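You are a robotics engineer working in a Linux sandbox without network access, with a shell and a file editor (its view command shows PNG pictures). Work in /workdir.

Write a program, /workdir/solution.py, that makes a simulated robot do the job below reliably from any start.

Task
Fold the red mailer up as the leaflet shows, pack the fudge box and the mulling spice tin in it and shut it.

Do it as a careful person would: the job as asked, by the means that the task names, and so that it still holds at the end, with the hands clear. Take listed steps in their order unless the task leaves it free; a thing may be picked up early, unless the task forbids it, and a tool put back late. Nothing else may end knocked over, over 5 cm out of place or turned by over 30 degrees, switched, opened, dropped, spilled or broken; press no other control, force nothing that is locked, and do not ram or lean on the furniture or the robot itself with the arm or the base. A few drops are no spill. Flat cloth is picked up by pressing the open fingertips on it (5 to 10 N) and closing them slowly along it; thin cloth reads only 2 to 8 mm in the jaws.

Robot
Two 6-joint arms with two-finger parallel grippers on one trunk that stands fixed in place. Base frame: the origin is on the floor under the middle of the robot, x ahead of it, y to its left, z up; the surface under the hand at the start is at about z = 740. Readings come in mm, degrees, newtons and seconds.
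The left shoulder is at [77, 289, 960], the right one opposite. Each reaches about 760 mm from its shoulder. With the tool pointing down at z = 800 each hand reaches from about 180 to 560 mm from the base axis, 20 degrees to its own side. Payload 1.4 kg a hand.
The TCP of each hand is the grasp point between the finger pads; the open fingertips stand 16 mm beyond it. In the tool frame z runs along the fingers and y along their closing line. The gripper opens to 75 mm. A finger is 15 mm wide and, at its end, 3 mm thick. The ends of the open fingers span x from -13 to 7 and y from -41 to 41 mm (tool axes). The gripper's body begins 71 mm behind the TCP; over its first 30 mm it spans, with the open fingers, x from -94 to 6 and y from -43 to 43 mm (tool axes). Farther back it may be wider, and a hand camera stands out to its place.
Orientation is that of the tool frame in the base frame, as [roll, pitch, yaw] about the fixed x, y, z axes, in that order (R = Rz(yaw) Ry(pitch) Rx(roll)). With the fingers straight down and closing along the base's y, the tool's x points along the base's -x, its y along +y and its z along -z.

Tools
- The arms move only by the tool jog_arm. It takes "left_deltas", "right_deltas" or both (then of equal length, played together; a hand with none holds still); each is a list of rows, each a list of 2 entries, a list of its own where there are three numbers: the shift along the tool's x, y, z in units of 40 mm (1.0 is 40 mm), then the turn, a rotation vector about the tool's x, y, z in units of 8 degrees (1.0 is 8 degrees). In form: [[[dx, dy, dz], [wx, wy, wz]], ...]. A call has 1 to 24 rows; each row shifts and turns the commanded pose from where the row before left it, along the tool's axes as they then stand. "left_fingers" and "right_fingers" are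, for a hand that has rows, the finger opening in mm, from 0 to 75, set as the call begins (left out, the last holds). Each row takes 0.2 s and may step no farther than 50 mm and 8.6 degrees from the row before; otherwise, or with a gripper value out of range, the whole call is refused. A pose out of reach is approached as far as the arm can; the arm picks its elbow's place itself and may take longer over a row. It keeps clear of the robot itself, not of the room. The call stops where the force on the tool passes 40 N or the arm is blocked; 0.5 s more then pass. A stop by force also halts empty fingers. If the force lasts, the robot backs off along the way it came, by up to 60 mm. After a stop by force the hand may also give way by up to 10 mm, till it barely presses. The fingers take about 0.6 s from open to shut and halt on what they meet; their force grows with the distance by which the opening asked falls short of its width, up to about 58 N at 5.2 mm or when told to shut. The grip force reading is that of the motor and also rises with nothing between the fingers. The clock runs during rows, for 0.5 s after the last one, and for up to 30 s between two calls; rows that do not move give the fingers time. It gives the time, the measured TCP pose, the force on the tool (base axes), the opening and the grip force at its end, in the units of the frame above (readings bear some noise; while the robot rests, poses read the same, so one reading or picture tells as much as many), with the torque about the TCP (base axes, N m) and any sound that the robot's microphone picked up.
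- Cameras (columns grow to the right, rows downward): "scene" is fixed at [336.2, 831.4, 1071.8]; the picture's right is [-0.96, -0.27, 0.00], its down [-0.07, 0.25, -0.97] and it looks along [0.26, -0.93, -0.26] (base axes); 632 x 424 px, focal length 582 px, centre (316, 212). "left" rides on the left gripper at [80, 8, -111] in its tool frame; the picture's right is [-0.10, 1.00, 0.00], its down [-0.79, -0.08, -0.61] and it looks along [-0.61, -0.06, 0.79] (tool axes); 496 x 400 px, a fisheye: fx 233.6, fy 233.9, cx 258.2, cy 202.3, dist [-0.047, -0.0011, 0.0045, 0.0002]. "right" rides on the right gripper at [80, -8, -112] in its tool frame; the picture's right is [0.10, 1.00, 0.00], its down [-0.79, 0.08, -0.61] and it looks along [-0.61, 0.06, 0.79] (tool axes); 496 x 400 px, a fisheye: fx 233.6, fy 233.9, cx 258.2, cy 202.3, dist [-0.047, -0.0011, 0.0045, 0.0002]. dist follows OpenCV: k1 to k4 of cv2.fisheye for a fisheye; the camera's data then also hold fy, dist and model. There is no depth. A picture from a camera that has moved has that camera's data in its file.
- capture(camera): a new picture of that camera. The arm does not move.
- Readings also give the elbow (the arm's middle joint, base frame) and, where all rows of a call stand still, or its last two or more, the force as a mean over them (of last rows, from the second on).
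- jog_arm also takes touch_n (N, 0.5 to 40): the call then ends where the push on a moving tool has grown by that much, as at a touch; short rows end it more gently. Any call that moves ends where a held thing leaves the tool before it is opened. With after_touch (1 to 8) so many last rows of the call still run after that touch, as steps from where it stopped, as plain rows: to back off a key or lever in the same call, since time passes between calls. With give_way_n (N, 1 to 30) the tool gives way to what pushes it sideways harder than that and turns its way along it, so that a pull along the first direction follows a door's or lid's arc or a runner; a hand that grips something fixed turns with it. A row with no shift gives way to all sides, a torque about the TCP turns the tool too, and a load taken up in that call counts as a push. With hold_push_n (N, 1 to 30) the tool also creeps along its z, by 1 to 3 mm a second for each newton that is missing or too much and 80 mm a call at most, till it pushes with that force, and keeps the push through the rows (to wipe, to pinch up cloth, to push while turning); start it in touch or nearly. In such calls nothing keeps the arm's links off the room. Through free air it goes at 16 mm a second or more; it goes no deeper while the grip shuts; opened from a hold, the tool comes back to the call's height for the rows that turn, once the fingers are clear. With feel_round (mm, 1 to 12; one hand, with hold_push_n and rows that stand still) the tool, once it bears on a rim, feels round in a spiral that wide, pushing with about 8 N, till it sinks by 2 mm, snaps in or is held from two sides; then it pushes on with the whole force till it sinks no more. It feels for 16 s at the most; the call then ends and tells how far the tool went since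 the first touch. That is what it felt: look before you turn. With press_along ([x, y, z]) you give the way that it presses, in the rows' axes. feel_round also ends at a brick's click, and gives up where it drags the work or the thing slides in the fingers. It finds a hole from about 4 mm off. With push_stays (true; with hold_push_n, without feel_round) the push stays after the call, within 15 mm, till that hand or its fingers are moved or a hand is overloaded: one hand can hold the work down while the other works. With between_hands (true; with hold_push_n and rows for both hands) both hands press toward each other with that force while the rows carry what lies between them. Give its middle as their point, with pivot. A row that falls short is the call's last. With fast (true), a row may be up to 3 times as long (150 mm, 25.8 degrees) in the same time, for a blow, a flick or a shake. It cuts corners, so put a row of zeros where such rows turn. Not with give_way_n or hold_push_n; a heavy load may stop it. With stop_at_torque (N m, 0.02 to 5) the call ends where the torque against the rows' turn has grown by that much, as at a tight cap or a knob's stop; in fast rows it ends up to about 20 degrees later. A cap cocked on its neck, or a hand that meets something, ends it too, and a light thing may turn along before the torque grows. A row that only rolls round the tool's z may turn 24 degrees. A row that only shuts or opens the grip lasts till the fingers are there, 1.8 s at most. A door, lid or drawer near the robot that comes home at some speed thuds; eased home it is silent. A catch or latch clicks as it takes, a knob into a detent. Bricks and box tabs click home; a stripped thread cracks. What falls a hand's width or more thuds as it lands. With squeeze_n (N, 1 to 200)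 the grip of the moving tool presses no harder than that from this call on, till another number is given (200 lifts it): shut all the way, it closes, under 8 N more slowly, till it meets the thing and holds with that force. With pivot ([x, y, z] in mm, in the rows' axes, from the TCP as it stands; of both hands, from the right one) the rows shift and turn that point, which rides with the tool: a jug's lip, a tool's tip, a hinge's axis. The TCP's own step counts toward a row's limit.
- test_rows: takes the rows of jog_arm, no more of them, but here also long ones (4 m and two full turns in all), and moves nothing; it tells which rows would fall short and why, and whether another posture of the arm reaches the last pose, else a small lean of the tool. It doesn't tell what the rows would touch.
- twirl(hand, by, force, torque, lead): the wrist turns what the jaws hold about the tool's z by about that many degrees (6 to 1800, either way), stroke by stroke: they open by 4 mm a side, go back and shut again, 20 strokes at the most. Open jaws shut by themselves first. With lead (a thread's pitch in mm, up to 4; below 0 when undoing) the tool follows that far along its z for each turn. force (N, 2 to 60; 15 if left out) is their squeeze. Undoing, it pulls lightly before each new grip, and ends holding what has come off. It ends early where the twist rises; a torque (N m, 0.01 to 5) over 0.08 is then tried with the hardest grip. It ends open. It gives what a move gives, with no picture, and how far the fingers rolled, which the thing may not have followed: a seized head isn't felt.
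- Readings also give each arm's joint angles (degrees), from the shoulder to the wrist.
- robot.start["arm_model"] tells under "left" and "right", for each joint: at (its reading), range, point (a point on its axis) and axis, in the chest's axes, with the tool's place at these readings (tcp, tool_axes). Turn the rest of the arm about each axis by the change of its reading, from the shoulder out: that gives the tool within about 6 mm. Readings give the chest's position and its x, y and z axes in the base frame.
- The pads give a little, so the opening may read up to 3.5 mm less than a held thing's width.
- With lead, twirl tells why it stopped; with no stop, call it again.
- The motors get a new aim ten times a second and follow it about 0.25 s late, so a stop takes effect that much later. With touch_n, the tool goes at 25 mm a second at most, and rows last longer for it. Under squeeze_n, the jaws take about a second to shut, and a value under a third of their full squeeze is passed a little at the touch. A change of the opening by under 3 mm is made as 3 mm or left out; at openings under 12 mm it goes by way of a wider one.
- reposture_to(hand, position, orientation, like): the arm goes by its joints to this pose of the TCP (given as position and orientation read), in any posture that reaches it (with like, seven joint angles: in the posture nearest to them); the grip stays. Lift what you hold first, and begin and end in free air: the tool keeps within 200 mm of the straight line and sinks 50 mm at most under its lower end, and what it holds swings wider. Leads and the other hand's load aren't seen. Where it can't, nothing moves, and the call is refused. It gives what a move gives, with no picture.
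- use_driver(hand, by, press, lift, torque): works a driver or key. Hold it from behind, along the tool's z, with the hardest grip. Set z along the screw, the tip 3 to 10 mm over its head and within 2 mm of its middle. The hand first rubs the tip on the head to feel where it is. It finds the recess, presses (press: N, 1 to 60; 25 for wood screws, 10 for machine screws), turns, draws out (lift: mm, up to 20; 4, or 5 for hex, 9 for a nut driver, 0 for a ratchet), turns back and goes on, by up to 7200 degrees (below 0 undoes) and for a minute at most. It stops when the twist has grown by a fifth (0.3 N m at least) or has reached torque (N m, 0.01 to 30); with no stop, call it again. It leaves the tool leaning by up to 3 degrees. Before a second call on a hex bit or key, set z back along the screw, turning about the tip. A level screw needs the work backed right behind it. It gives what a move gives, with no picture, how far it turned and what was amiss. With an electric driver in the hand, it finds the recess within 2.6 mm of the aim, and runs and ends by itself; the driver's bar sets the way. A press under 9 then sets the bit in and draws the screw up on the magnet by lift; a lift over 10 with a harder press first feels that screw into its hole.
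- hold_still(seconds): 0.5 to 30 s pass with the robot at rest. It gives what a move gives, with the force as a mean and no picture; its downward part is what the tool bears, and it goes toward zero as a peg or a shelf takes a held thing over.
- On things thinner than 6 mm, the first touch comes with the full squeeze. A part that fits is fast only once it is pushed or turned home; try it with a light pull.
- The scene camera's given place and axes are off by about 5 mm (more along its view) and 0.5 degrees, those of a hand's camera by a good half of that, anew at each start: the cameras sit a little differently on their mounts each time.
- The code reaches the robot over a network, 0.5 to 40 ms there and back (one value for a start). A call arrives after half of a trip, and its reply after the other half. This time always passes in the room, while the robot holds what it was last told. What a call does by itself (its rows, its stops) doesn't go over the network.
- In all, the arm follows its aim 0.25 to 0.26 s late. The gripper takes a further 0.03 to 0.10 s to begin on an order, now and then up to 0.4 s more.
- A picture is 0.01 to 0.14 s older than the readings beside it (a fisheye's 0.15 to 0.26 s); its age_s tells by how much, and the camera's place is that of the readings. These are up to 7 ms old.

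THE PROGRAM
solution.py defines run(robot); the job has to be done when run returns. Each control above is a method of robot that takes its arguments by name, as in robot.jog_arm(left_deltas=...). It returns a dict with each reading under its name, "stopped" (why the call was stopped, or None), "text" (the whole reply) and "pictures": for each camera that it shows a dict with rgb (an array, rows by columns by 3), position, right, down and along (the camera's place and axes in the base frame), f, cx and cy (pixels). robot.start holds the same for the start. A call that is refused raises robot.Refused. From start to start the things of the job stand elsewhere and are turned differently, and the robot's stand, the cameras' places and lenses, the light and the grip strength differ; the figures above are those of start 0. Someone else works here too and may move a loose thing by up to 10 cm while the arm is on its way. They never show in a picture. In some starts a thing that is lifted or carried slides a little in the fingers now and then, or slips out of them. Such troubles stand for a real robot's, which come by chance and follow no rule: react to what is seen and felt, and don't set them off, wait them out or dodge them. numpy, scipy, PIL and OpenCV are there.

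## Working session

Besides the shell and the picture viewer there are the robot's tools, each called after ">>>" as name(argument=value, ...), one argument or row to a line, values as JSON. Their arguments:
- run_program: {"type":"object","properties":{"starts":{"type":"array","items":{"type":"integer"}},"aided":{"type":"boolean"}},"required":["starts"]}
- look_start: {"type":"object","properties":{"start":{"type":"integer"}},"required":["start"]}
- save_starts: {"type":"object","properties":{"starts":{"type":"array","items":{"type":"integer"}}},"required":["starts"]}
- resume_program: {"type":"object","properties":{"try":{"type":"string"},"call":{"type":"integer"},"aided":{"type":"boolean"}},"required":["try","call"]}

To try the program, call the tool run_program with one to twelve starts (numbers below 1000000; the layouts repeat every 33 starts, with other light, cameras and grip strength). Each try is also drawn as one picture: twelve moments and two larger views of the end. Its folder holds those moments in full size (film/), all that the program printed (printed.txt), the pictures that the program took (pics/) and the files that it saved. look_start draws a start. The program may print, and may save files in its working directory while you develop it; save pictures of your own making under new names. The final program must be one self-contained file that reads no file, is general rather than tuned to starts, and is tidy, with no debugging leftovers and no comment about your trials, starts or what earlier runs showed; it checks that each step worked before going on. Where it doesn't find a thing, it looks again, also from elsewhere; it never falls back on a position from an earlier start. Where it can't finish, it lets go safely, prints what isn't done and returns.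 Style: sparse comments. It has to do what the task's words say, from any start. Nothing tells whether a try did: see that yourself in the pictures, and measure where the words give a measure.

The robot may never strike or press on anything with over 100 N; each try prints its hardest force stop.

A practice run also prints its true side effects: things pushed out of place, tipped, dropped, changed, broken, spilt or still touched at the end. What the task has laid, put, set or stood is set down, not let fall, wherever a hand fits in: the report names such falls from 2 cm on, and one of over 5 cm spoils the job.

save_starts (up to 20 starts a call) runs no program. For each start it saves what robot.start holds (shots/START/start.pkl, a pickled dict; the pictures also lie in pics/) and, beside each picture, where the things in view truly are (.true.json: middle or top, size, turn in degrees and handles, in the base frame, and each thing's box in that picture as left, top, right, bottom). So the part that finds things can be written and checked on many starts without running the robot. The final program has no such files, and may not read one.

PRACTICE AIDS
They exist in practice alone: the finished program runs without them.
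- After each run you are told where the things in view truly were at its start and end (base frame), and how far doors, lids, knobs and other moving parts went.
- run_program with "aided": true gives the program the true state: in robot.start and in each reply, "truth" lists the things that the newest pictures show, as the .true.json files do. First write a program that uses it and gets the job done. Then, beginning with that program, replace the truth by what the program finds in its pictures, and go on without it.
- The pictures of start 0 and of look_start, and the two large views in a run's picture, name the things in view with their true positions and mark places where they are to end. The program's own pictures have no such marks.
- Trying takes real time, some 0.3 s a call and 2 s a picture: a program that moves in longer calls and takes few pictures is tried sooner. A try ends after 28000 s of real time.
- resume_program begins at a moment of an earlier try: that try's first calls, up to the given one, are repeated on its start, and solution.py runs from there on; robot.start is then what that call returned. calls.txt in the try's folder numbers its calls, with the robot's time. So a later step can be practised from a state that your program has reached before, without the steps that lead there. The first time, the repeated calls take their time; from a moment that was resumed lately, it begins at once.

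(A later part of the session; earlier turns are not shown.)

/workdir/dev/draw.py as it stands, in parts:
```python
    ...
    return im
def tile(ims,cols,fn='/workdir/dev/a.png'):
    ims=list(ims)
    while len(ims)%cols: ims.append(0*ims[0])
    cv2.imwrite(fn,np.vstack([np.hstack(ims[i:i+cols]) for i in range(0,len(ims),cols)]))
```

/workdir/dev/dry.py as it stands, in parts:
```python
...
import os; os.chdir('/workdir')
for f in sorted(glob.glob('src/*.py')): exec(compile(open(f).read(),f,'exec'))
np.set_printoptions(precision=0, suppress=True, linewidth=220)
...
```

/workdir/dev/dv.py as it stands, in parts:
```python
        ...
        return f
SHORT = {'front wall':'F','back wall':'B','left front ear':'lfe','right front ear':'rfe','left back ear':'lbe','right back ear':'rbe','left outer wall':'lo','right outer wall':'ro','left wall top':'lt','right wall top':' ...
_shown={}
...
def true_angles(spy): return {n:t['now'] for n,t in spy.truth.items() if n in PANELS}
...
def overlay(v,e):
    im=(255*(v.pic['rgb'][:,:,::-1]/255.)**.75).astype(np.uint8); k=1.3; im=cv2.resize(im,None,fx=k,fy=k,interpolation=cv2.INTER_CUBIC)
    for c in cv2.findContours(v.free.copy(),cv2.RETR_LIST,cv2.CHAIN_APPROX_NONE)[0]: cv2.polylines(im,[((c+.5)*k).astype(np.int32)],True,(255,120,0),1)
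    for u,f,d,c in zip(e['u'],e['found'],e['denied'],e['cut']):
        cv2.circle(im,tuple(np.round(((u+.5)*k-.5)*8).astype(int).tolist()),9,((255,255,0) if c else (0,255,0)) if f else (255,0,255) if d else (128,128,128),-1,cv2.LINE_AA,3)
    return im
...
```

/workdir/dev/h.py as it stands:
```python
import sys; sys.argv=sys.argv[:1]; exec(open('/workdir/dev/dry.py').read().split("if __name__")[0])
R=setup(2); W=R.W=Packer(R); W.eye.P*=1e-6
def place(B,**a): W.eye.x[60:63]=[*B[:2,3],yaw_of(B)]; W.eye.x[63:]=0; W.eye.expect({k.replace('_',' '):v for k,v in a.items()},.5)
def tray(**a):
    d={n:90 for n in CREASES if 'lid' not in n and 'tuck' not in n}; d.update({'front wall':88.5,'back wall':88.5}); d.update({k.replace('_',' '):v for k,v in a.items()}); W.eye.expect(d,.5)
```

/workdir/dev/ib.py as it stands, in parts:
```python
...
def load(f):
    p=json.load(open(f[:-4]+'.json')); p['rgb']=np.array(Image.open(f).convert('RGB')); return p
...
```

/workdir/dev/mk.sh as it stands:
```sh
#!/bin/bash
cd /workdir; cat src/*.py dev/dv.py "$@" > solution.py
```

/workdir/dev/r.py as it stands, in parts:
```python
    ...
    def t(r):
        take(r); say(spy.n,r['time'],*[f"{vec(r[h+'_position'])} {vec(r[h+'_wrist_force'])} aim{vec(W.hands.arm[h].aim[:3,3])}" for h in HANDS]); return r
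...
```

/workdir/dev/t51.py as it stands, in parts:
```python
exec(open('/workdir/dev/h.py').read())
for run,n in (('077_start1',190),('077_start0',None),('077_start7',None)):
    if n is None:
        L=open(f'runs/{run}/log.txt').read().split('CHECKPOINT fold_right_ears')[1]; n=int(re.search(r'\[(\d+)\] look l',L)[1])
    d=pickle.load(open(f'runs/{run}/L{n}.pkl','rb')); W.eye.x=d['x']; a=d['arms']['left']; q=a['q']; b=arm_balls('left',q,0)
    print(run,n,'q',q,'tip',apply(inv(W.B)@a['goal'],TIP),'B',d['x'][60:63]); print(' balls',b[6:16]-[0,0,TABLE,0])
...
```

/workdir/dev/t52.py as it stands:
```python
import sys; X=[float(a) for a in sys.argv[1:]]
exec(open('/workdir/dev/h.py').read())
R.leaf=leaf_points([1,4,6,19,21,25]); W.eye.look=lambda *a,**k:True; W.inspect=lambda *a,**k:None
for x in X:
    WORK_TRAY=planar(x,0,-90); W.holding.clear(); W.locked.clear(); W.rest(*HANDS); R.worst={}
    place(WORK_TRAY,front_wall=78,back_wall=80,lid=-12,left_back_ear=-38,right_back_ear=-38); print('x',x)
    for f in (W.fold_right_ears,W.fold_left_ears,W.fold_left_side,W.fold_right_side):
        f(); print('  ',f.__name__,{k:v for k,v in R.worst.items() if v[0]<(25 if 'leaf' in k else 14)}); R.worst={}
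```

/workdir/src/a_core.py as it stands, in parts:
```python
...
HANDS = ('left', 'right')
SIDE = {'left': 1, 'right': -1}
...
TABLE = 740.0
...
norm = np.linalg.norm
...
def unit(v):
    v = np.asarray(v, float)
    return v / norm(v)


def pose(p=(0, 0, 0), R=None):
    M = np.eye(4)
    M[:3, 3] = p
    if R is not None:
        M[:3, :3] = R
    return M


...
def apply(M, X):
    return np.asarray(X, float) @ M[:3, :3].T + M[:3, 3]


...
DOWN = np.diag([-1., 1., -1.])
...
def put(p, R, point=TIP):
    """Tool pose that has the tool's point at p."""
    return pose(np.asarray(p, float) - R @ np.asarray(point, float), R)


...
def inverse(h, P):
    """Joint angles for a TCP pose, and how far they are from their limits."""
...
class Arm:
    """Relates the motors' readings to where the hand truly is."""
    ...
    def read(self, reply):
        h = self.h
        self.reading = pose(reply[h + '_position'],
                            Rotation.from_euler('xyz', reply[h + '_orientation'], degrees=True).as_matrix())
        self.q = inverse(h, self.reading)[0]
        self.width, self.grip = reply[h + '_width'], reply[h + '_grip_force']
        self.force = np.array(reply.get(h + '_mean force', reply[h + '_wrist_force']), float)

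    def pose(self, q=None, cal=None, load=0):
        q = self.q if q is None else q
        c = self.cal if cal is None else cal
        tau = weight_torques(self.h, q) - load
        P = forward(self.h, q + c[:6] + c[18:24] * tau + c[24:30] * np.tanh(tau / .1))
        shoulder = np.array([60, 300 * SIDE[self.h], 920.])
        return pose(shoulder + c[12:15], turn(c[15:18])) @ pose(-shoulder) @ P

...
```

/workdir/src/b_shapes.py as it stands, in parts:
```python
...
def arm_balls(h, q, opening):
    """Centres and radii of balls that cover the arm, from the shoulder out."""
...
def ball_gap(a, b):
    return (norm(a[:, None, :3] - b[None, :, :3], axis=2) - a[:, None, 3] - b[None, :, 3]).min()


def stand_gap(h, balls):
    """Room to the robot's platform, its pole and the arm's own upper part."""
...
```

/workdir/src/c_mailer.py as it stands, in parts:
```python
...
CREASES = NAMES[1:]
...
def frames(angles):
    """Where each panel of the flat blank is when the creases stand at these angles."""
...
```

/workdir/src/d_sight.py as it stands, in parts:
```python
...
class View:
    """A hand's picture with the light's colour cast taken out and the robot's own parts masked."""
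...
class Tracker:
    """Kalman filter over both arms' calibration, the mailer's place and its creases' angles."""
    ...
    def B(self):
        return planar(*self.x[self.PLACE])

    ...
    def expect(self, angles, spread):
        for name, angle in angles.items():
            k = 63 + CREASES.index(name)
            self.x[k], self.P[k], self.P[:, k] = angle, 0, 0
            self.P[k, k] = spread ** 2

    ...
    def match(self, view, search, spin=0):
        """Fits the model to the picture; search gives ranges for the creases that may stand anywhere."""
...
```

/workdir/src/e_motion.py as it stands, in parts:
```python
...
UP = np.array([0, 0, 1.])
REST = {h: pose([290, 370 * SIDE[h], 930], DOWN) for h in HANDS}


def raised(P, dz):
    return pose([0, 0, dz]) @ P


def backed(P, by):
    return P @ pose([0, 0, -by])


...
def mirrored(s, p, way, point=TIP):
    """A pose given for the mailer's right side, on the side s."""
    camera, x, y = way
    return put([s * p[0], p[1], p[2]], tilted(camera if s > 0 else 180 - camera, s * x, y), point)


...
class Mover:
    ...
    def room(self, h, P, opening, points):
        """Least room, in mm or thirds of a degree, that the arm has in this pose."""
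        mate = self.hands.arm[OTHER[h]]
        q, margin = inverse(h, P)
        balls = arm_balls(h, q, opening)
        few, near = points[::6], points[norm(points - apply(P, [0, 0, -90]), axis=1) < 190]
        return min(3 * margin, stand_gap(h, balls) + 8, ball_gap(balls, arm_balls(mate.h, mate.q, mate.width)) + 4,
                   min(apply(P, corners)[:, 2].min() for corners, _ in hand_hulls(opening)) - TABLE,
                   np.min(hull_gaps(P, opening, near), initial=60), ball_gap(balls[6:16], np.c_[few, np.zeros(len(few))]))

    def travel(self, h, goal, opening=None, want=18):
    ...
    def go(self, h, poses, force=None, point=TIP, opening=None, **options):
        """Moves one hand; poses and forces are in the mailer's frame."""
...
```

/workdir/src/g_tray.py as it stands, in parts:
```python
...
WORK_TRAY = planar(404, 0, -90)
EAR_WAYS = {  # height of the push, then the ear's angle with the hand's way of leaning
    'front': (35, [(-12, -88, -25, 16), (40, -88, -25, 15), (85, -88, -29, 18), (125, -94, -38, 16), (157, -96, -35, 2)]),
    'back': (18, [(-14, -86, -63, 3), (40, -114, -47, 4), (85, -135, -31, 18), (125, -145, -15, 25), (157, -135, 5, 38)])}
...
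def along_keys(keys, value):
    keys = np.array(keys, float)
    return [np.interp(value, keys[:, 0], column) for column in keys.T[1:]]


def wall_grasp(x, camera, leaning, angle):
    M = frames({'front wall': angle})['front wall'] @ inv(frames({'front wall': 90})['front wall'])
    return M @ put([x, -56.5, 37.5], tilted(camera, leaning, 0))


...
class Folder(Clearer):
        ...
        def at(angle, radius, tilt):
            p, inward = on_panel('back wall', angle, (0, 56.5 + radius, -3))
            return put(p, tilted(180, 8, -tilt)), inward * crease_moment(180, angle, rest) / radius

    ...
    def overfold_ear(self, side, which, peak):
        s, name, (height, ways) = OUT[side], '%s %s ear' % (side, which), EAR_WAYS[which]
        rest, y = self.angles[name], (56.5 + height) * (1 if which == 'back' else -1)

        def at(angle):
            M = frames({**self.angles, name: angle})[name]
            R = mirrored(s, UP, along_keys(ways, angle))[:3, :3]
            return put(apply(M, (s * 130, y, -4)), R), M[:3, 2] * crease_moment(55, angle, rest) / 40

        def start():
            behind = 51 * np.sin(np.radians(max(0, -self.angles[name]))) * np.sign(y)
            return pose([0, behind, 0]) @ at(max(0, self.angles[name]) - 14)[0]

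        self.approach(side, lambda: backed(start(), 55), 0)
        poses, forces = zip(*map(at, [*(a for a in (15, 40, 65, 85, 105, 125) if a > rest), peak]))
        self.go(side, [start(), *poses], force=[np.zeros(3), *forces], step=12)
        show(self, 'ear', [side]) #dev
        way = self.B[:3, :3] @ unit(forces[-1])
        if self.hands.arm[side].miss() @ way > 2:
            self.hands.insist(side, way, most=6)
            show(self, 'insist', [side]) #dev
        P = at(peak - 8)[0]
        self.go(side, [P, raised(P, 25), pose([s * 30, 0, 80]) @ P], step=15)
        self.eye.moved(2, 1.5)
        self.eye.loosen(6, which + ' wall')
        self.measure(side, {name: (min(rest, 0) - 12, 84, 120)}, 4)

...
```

```bash
cd /workdir; cat > dev/t53.py <<'E'
exec(open('/workdir/dev/h.py').read())
place(WORK_TRAY,front_wall=86,back_wall=80,lid=-12)
G=W.B@wall_grasp(-40,180,35,86); bl=arm_balls('left',inverse('left',G)[0],3)
for which in ('back','front'):
    name='right %s ear'%which; height,ways=EAR_WAYS[which]; y=(56.5+height)*(1 if which=='back' else -1)
    for angle in (145,164):
        M=frames({**W.angles,name:angle})[name]; P=put(apply(M,(130,y,-4)),mirrored(1,UP,along_keys(ways,angle))[:3,:3])
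        for tag,Q in (('at',P),('25',raised(P,25)),('80',raised(P,80)),('o80',pose([30,0,80])@P),('oy80',pose([30,20,80])@P),('b',backed(P,80))):
            br=arm_balls('right',inverse('right',W.B@Q)[0],0); D=norm(bl[:,None,:3]-br[None,:,:3],axis=2)-bl[:,None,3]-br[None,:,3]; i,j=np.unravel_index(D.argmin(),D.shape)
            print(which,angle,tag,round(D.min()),i,j,end=' | ')
        print()
E
python dev/t53.py
```

```text
back 145 at 2 25 22 | back 145 25 -14 25 22 | back 145 80 -1 25 22 | back 145 o80 22 25 22 | back 145 oy80 25 25 22 | back 145 b 12 25 22 | 
back 164 at -2 28 22 | back 164 25 -11 28 22 | back 164 80 -30 25 22 | back 164 o80 -3 25 22 | back 164 oy80 1 26 22 | back 164 b -4 25 22 | 
front 145 at 78 26 24 | front 145 25 75 26 24 | front 145 80 65 26 34 | front 145 o80 94 26 34 | front 145 oy80 97 26 34 | front 145 b 114 26 34 | 
front 164 at 69 26 24 | front 164 25 66 26 24 | front 164 80 57 26 34 | front 164 o80 86 26 34 | front 164 oy80 88 26 34 | front 164 b 105 26 34 | 
```

```bash
cd /workdir; python - <<'E'
s=open('src/g_tray.py').read()
s=s.replace("""        P = at(peak - 8)[0]
        self.go(side, [P, raised(P, 25), pose([s * 30, 0, 80]) @ P], step=15)
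""","""        self.go(side, [raised(at(angle)[0], z) for angle, z in ((peak - 12, 0), (118, 12), (108, 80))], step=15)
""")
open('src/g_tray.py','w').write(s)

s=open('src/e_motion.py').read()
s=s.replace("""        few, near = points[::6], points[norm(points - apply(P, [0, 0, -90]), axis=1) < 190]
        return min(3 * margin, stand_gap(h, balls) + 8, ball_gap(balls, arm_balls(mate.h, mate.q, mate.width)) + 4,
""","""        few, near = points[::6], points[norm(points - apply(P, [0, 0, -90]), axis=1) < 190]
        limit = max([FAR_LIMIT] + [item['pose'][0, 3] + 90 for item in self.lying.values()])
        return min(3 * margin, stand_gap(h, balls) + 8, ball_gap(balls, arm_balls(mate.h, mate.q, mate.width)) + 4,
                   ((balls[:, :3] - [limit, 0, TABLE]) @ unit([-1, 0, .55]) - balls[:, 3]).min() + 10,
""")
s=s.replace("""REST = {h: pose([290, 370 * SIDE[h], 930], DOWN) for h in HANDS}
""","""REST = {h: pose([290, 370 * SIDE[h], 930], DOWN) for h in HANDS}
FAR_LIMIT = 605  # the leaflet's stand leans back from beyond here
""")
open('src/e_motion.py','w').write(s)
E
python dev/t52.py 404 2>&1 | cut -c1-400
```

```text
x 404.0
    travel right lack 0 ends 59 4
   fold_right_ears {'arms overfold_ear:259': (1, 'overfold_ear:259'), 'arms overfold_ear:265': (1, 'overfold_ear:265')}
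   fold_left_ears {'leaf overfold_ear:259': (14, 'overfold_ear:259'), 'arms overfold_ear:259': (1, 'overfold_ear:259'), 'arms overfold_ear:265': (1, 'overfold_ear:265')}
   fold_left_side {}
   fold_right_side {}
```

```bash
cd /workdir; for s in 0 1 7 11 18; do awk '/CHECKPOINT fold_right_side/,/CHECKPOINT pack_both/' runs/077_start$s/log.txt | grep "item\|down" | sed -E 's/ +/ /g' | cut -c1-70 | tr '\n' ';'; echo; done; awk '/CHECKPOINT fold_wings/,/CHECKPOINT shut/' runs/077_start18/log.txt | sed -E 's/ +/ /g' | cut -c1-170 | head -32
```

```text
[295] item fudge [400 482 -180] e1.0 18 off[-8 7 0];[302] down l:[-2 2 9] e[-2 0 -1] w40.9 g8 | | [6.1 -0.5 -1.2];[306] item fudge [427 -5 91] e0.6 18 off[-5 1 1];[309] item mulli [400 -480 1] e1.4 18 off[-8 -5 2];[315] down r:[2 -1 28] e[1 0 0] w47.4 g17 | | [5.3 -1.6 -1.0];[319] item mulli [424 -7 91] e1.5 18 off[-5 1 2];
[284] item fudge [405 482 179] e1.0 18 off[0 0 -1];[290] down l:[0 3 10] e[0 1 1] w40.8 g10 | | [0.2 1.1 -0.1];[294] item fudge [423 -7 89] e0.6 18 off[-3 2 -1];[297] item mulli [399 -483 -2] e1.2 18 off[-6 -1 -1];[302] down r:[3 0 27] e[0 -1 -1] w47.6 g17 | | [-0.4 0.0 0.6];[306] item mulli [420 -5 88] e1.4 18 off[-2 2 -1];
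[300] item fudge [398 479 -3] e1.4 18 off[-14 0 -3];[310] down l:[-2 1 20] e[-2 -1 11] w40.3 g14 | | [2.1 8.3 0.1];[314] item fudge [425 -4 90] e0.6 18 off[0 -8 0];[317] item mulli [400 -482 1] e1.4 18 off[-12 0 0];[326] down r:[1 1 31] e[-1 0 3] w47.4 g17 | | [2.0 8.1 -0.3];[330] item mulli [421 2 94] e1.5 18 off[0 11 4];
[314] item fudge [400 482 121] e1.0 18 off[3 2 -1];[323] down l:[-1 1 7] e[-1 -2 -2] w40.8 g13 | | [-2.8 2.2 0.6];[327] item fudge [428 -9 89] e0.7 18 off[-4 3 0];[330] item mulli [398 -484 1] e1.3 18 off[8 2 0];[339] down r:[5 -2 28] e[1 -1 0] w47.5 g20 | | [-1.7 2.2 0.0];[343] item mulli [424 -11 92] e1.5 18 off[2 -3 3];
[271] item fudge [398 476 3] e2.3 18 off[-11 3 3];[276] down l:[0 2 8] e[0 -1 -1] w41.3 g10 | | [-5.0 -10.0 1.0];[280] item fudge [427 -8 88] e0.6 18 off[-4 -9 -1];[283] item mulli [395 -483 1] e1.4 18 off[3 -4 0];[290] down r:[6 0 28] e[1 0 0] w47.4 g20 | | [-3.9 -9.9 0.3];[294] item mulli [422 -6 91] e1.6 18 off[-3 -7 1];
CHECKPOINT fold_wings 077_start18 368 t=667 cpu=41 {'cap': (64, 48), 'jog': (302, 1157), 'rep': (2, 4)} [398 1 -89] B=91 F=90 lbe=90? lfe=90? li=88? lw=94 lo=90? lt=91 L=
travel right lack 0 ends 25 5
[373] look r ok 229/7/246 s2 d[-0.1 0.2 0.9 -0.2 0.2 -0.1] rbe=87~1(90) | [-3.4 -11.3 0.5]
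[374] a-6/57 r:[15 42 200] e[0 1 3] w66.2 | | [-3.4 -11.3 0.5]
[375] a8/66 r:[15 7 181] e[0 2 -2] f[0 0 -1] w66.2 | L=6 T=74 | [-3.4 -11.3 0.5]
[376] a18/74 r:[15 -11 167] e[0 2 -2] f[0 0 -2] w66.2 | L=15 T=80 | [-3.5 -11.3 0.5]
[377] a26/81 r:[14 -21 153] e[-1 6 0] f[0 1 -2] w66.6 | L=22 T=91 | [-3.4 -11.3 0.5]
[378] a33/88 r:[14 -31 139] e[-1 5 0] f[0 1 -2] w66.6 | L=30 T=96 | [-3.5 -11.3 0.5]
[380] look r ok 147/10/159 s2 d[-1.3 -0.3 -1.2 -0.1 -0.1 0.0] rbe=87~1(90) | [-2.6 -8.6 0.8]
[380] c35/94 [31 101 39 35] r:[15 -6 131] e[-1 3 0] f[0 1 -3] w49.6 | L=33 T=101 | [-2.6 -8.6 0.8]
[382] look r ok 153/9/165 s0 d[0.6 -0.1 -0.3 0.0 -0.1 0.0] rbe=86~0(90) | [-2.3 -9.1 0.7]
[382] c38/102 [40 100 38 35] r:[15 -15 121] e[-1 -1 -1] f[0 1 -3] w49.6 | L=41 | [-2.3 -9.1 0.7]
[384] look r ok 153/12/171 s1 d[1.3 0.7 0.5 0.0 -0.2 0.1] rbe=86~0(90) | [-3.0 -9.0 0.9]
[384] c42/110 [45 103 35 33] r:[15 -19 116] e[0 -3 -1] f[0 1 -3] w44.8 | L=45 T=104 | [-3.0 -9.0 0.9]
[386] look r ok 175/13/213 s1 d[2.9 1.1 0.1 0.1 -0.2 0.2] rbe=86~0(90) | [-3.2 -9.3 0.7]
[386] c47/116 [50 108 31 29] r:[15 -23 111] e[0 -3 0] f[0 1 -3] w38.1 | L=50 T=109 | [-3.2 -9.3 0.7]
[388] look r ok 177/16/197 s1 d[2.2 0.6 -0.8 0.1 -0.1 0.1] rbe=86~0(90) | [-2.5 -9.1 0.7]
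[388] c52/116 [53 110 29 26] r:[15 -26 109] e[-1 -1 1] f[0 1 -2] w34.2 | L=53 T=111 | [-2.5 -9.1 0.7]
[389] c61/116 [60 116 29 26] r:[15 -29 98] e[0 0 1] f[0 1 -2] w31.7 | L=61 | [-2.4 -5.7 0.6]
[390] c69/114 [70 118 29 28] r:[15 -32 84] e[0 2 -1] f[0 2 -2] w32.0 g3 | L=70 T=109 | [-2.5 -3.0 0.6]
[391] p71 r:[18 -26 84] e[3 -6 -8] f[0 -1 -3] w39.0 | L=77 T=100 | [-1.4 -8.9 -1.2]
[392] p74 r:[17 -26 81] e[2 -4 -7] f[0 -1 -3] w46.1 | L=79 | [-1.5 -9.1 -1.3]
[393] p79 r:[17 -24 75] e[2 0 -6] f[0 -1 -3] w62.1 | L=83 T=96 | [-0.6 -10.0 -1.4]
[394] p85 r:[17 -25 68] e[2 0 -5] f[0 0 -4] w62.1 | L=88 T=91 | [-0.6 -10.1 -1.4]
[395] p91 r:[17 -25 63] e[2 0 -1] f[0 0 -6] w62.1 | L=91 T=88 | [-0.6 -10.1 -1.4]
[396] p91 r:[15 -26 64] e[0 0 0] f[0 0 -12] w62.1 | | [-0.6 -10.1 -1.4]
[399] look r ok 271/5/290 s2 d[-5.4 -3.0 0.0 -0.8 1.5 -0.8] L=85~1(91) T=91~1(88) rbe=86~0(90) | [-3.0 -10.7 0.5]
travel right lack 0 ends 59 1
[401] look r ok 188/5/202 s11 d[1.0 -0.6 -2.1 -0.1 0.1 -0.2] L=85~0(92) T=91~1(88) lw=92~3(94) rbe=86~0(90) | [-3.5 -9.4 0.0]
[402] a84/90 r:[16 -53 39] e[1 4 2] w66.2 | | [-14.0 10.4 -1.7]
[403] a85/89 r:[13 -58 36] e[-2 0 0] f[0 -1 0] w66.2 | | [-14.0 10.4 -1.7]
[404] a86/89 r:[15 -59 32] e[0 -2 -3] f[0 -1 0] w66.2 | | [-14.0 10.4 -1.7]
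```

```bash
cd /workdir; cat > dev/lk.py <<'E'
"""replay of a look: T,view=replay('077_start18',399)"""
import glob,json,sys,os,time,pickle
os.chdir('/workdir')
for f in sorted(glob.glob('src/*.py'))+['dev/dv.py']: exec(compile(open(f).read(),f,'exec'))
say=print
class A: pass
def replay(run,n):
    d=pickle.load(open(f'runs/{run}/L{n}.pkl','rb')); H=A(); H.arm={}
    for h in HANDS:
        a=Arm.__new__(Arm); a.__dict__.update(d['arms'][h]); a.lens=d['pic']; H.arm[h]=a
    H.picture=lambda n:d['pic']; H.robot=A(); H.robot.truth=d['truth']; H.robot.n=n
    T=Tracker(H); T.__dict__.update(d['extra']); T.x=d['x'].copy(); T.P=d['P'].astype(float); T.search=d['search']
    return T,View(H,d['h'])
def brief(T,f):
    e=f['edges']; t=true_angles(T.hands.robot); A=dict(zip(CREASES,f['angles']))
    return f"{e['found'].sum()}/{e['denied'].sum()}/{len(e['u'])} score{f['score']:.0f} s{f['surprise']:.0f} "+' '.join(f"{SHORT[n]}={A[n]:.0f}({t.get(n,np.nan):.0f})" for n in CREASES if abs(A[n]-t.get(n,A[n]))>2.5 or n in T.search)
E
cat > dev/t54.py <<'E'
exec(open('/workdir/dev/lk.py').read())
ims=[]
for run in ('077_start18','077_start0','077_start7'):
    L=open(f'runs/{run}/log.txt').read().split('p91')[2]; n=int(re.search(r'\[(\d+)\] look',L)[1])
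    T,v=replay(run,n); f=T.match(v,T.search); print(run,n,brief(T,f)); ims.append(overlay(v,f['edges']))
    T.expect({'lid':91,'tuck flap':88},.3); f=T.match(v,{}); print('   shut',brief(T,f))
    if len(ims)==1: ims.append(overlay(v,f['edges']))
cv2.imwrite('dev/a.png',np.hstack([i[40:440,60:580] for i in ims[:3]]))
E
python dev/t54.py
```

```text
077_start18 399 271/4/290 score259 s2 L=85(91) T=91(88) rbe=86(90)
   shut 284/2/302 score262 s3 L=91(91) T=88(88) rbe=86(90)
077_start0 436 293/2/300 score279 s4 L=94(91) T=82(88)
   shut 261/2/270 score248 s3 L=91(91) T=88(88)
077_start7 441 287/5/301 score270 s3 L=88(91) T=88(88) lw=92(95) rw=92(95)
   shut 252/3/262 score236 s3 L=91(91) T=88(88) lw=92(95) rw=92(95)
```

View /workdir/dev/a.png

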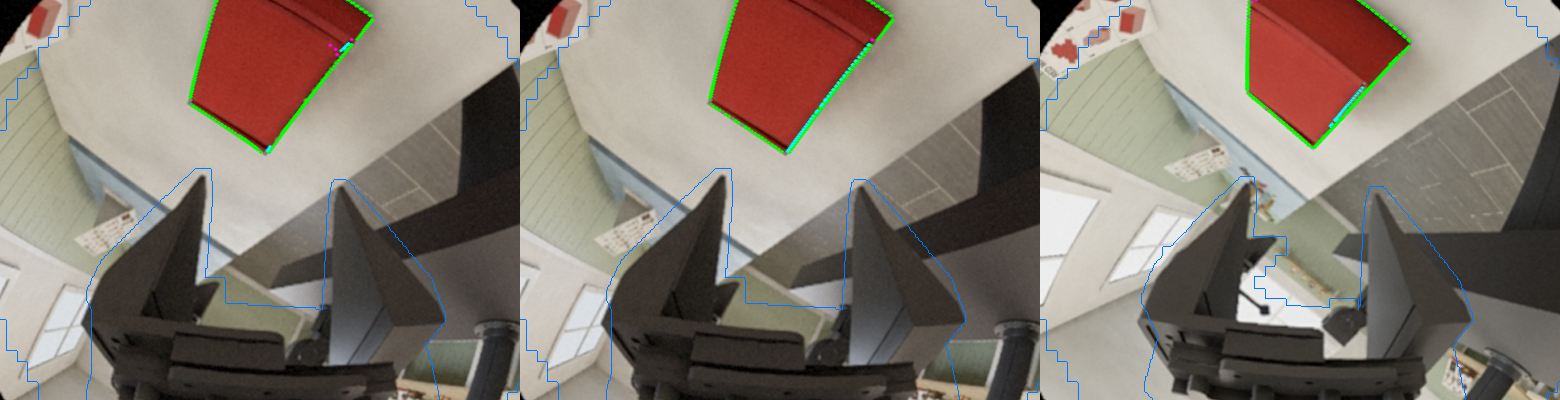

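```bash
cd /workdir; cat > dev/sl.py <<'E'
"""side lock summary"""
import sys,glob,re,os
for d in sorted(glob.glob(f'/workdir/runs/{sys.argv[1]}*')):
    t=open(d+'/log.txt').read()
    for m in re.finditer(r'CHECKPOINT (left|right)_curled.*?\] (.*?)\n(.*?)\] open',t,re.S):
        a=dict(x.split('=') for x in m[2].replace('?','').split()); s=m[1][0]
        steps=re.findall(r'(click)|\] w\S+ tab(\S+)',m[3])
        print(os.path.basename(d)[4:],s,'B',a.get('B'),'F',a.get('F'),'e',a.get(s+'be'),a.get(s+'fe'),' '.join(c and '*' or x for c,x in steps))
E
python dev/sl.py 077
```

```text
start0 l B 84 F 91 e 89 90 60.9,6.0 74.0,3.9 86.9,2.8 86.9,2.8 * * 87.0,1.6
start0 r B 88 F 91 e 90 90 60.1,5.5 71.1,3.5 * * 86.6,1.9
start1 l B 86 F 91 e 90 90 59.7,6.0 73.6,3.5 86.7,2.0 86.9,1.9 * * 87.1,1.9
start1 r B 88 F 91 e 90 90 60.2,5.2 74.5,3.4 * * 87.0,1.7
start11 l B 84 F 91 e 89 90 60.0,6.0 73.3,4.0 87.0,2.6 87.0,2.5 87.1,2.5 87.1,2.5 86.9,2.3 * * 85.7,0.6
start11 r B 88 F 91 e 90 90 59.9,5.3 73.1,3.7 86.9,2.8 86.9,2.7 * * 87.0,1.3
start18 l B 84 F 91 e 90 90 61.4,5.4 70.7,3.5 84.9,3.1 86.9,3.0 87.0,2.7 87.0,2.6 86.9,2.4 * * 85.8,0.6
start18 r B 88 F 90 e 90 90 59.3,5.6 70.6,3.5 85.3,3.1 85.4,3.1 85.5,3.1 87.0,2.8 * * 87.0,1.9
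start3 l B 83 F 91 e 90 90 60.9,6.3 74.7,3.4 86.9,2.4 87.0,2.4 87.0,2.3 87.0,2.3 87.1,2.1 * * 86.9,0.7
start3 r B 88 F 91 e 90 90 59.9,5.4 74.5,3.5 86.9,2.0 87.1,2.0 * * 87.0,1.9
start7 l B 86 F 90 e 90 90 59.7,5.7 71.6,3.5 86.9,2.8 86.9,2.8 * * 86.9,1.8
start7 r B 88 F 91 e 90 90 61.2,4.8 71.2,3.5 87.0,2.6 87.0,2.6 87.1,2.5 87.1,2.5 87.0,2.5 * * 85.8,0.7
```

```bash
cd /workdir; cat > dev/bw.py <<'E'
"""back wall summary"""
import sys,glob,re,os
for d in sorted(glob.glob(f'/workdir/runs/{sys.argv[1]}*')):
    t=open(d+'/log.txt').read()
    if 'CHECKPOINT fold_back_wall' not in t: continue
    t=t.split('CHECKPOINT lift_front_wall')[-1]; a,b=t.split('CHECKPOINT fold_back_wall'); B=0; o=[]
    for l in a.split('\n'):
        if m:=re.search(r'\| (?:.* )?B=(\d+)',l): B=m[1]
        if m:=re.search(r'\] b(1[45]\d)=(\d+)',l): o.append(f'{m[2]}({B})')
        if 'rolled' in l: o.append('R'+re.search(r' w(\d+)',l)[1])
    print(os.path.basename(d)[4:],' '.join(o),'->',re.search(r'\] (B=.*)',b)[1].replace('?',''), '|',re.search(r'B=(\d+)~',a[a.rfind('] b1'):])[1])
E
python dev/bw.py 077
```

```text
start0 R56 143(144) 148(148) 156(157) -> B=83 F=37 lbe=-32 L=-9 rbe=-32 | 83
start1 R44 R56 142(144) 147(150) 155(160) 157(160) -> B=87 F=35 lbe=-38 L=-12 rbe=-38 | 87
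start11 R39 R56 144(145) 150(150) 159(159) -> B=84 F=25 lbe=-34 L=-9 rbe=-34 | 84
start18 R61 144(144) 149(150) 158(159) -> B=83 F=34 lbe=-33 L=-8 rbe=-33 | 83
start3 R27 R48 R59 143(144) 148(149) 156(158) -> B=83 F=35 lbe=-32 L=-9 rbe=-32 | 83
start7 R57 143(143) 148(148) 153(153) 160(161) -> B=86 F=33 lbe=-37 L=-12 rbe=-37 | 85
```

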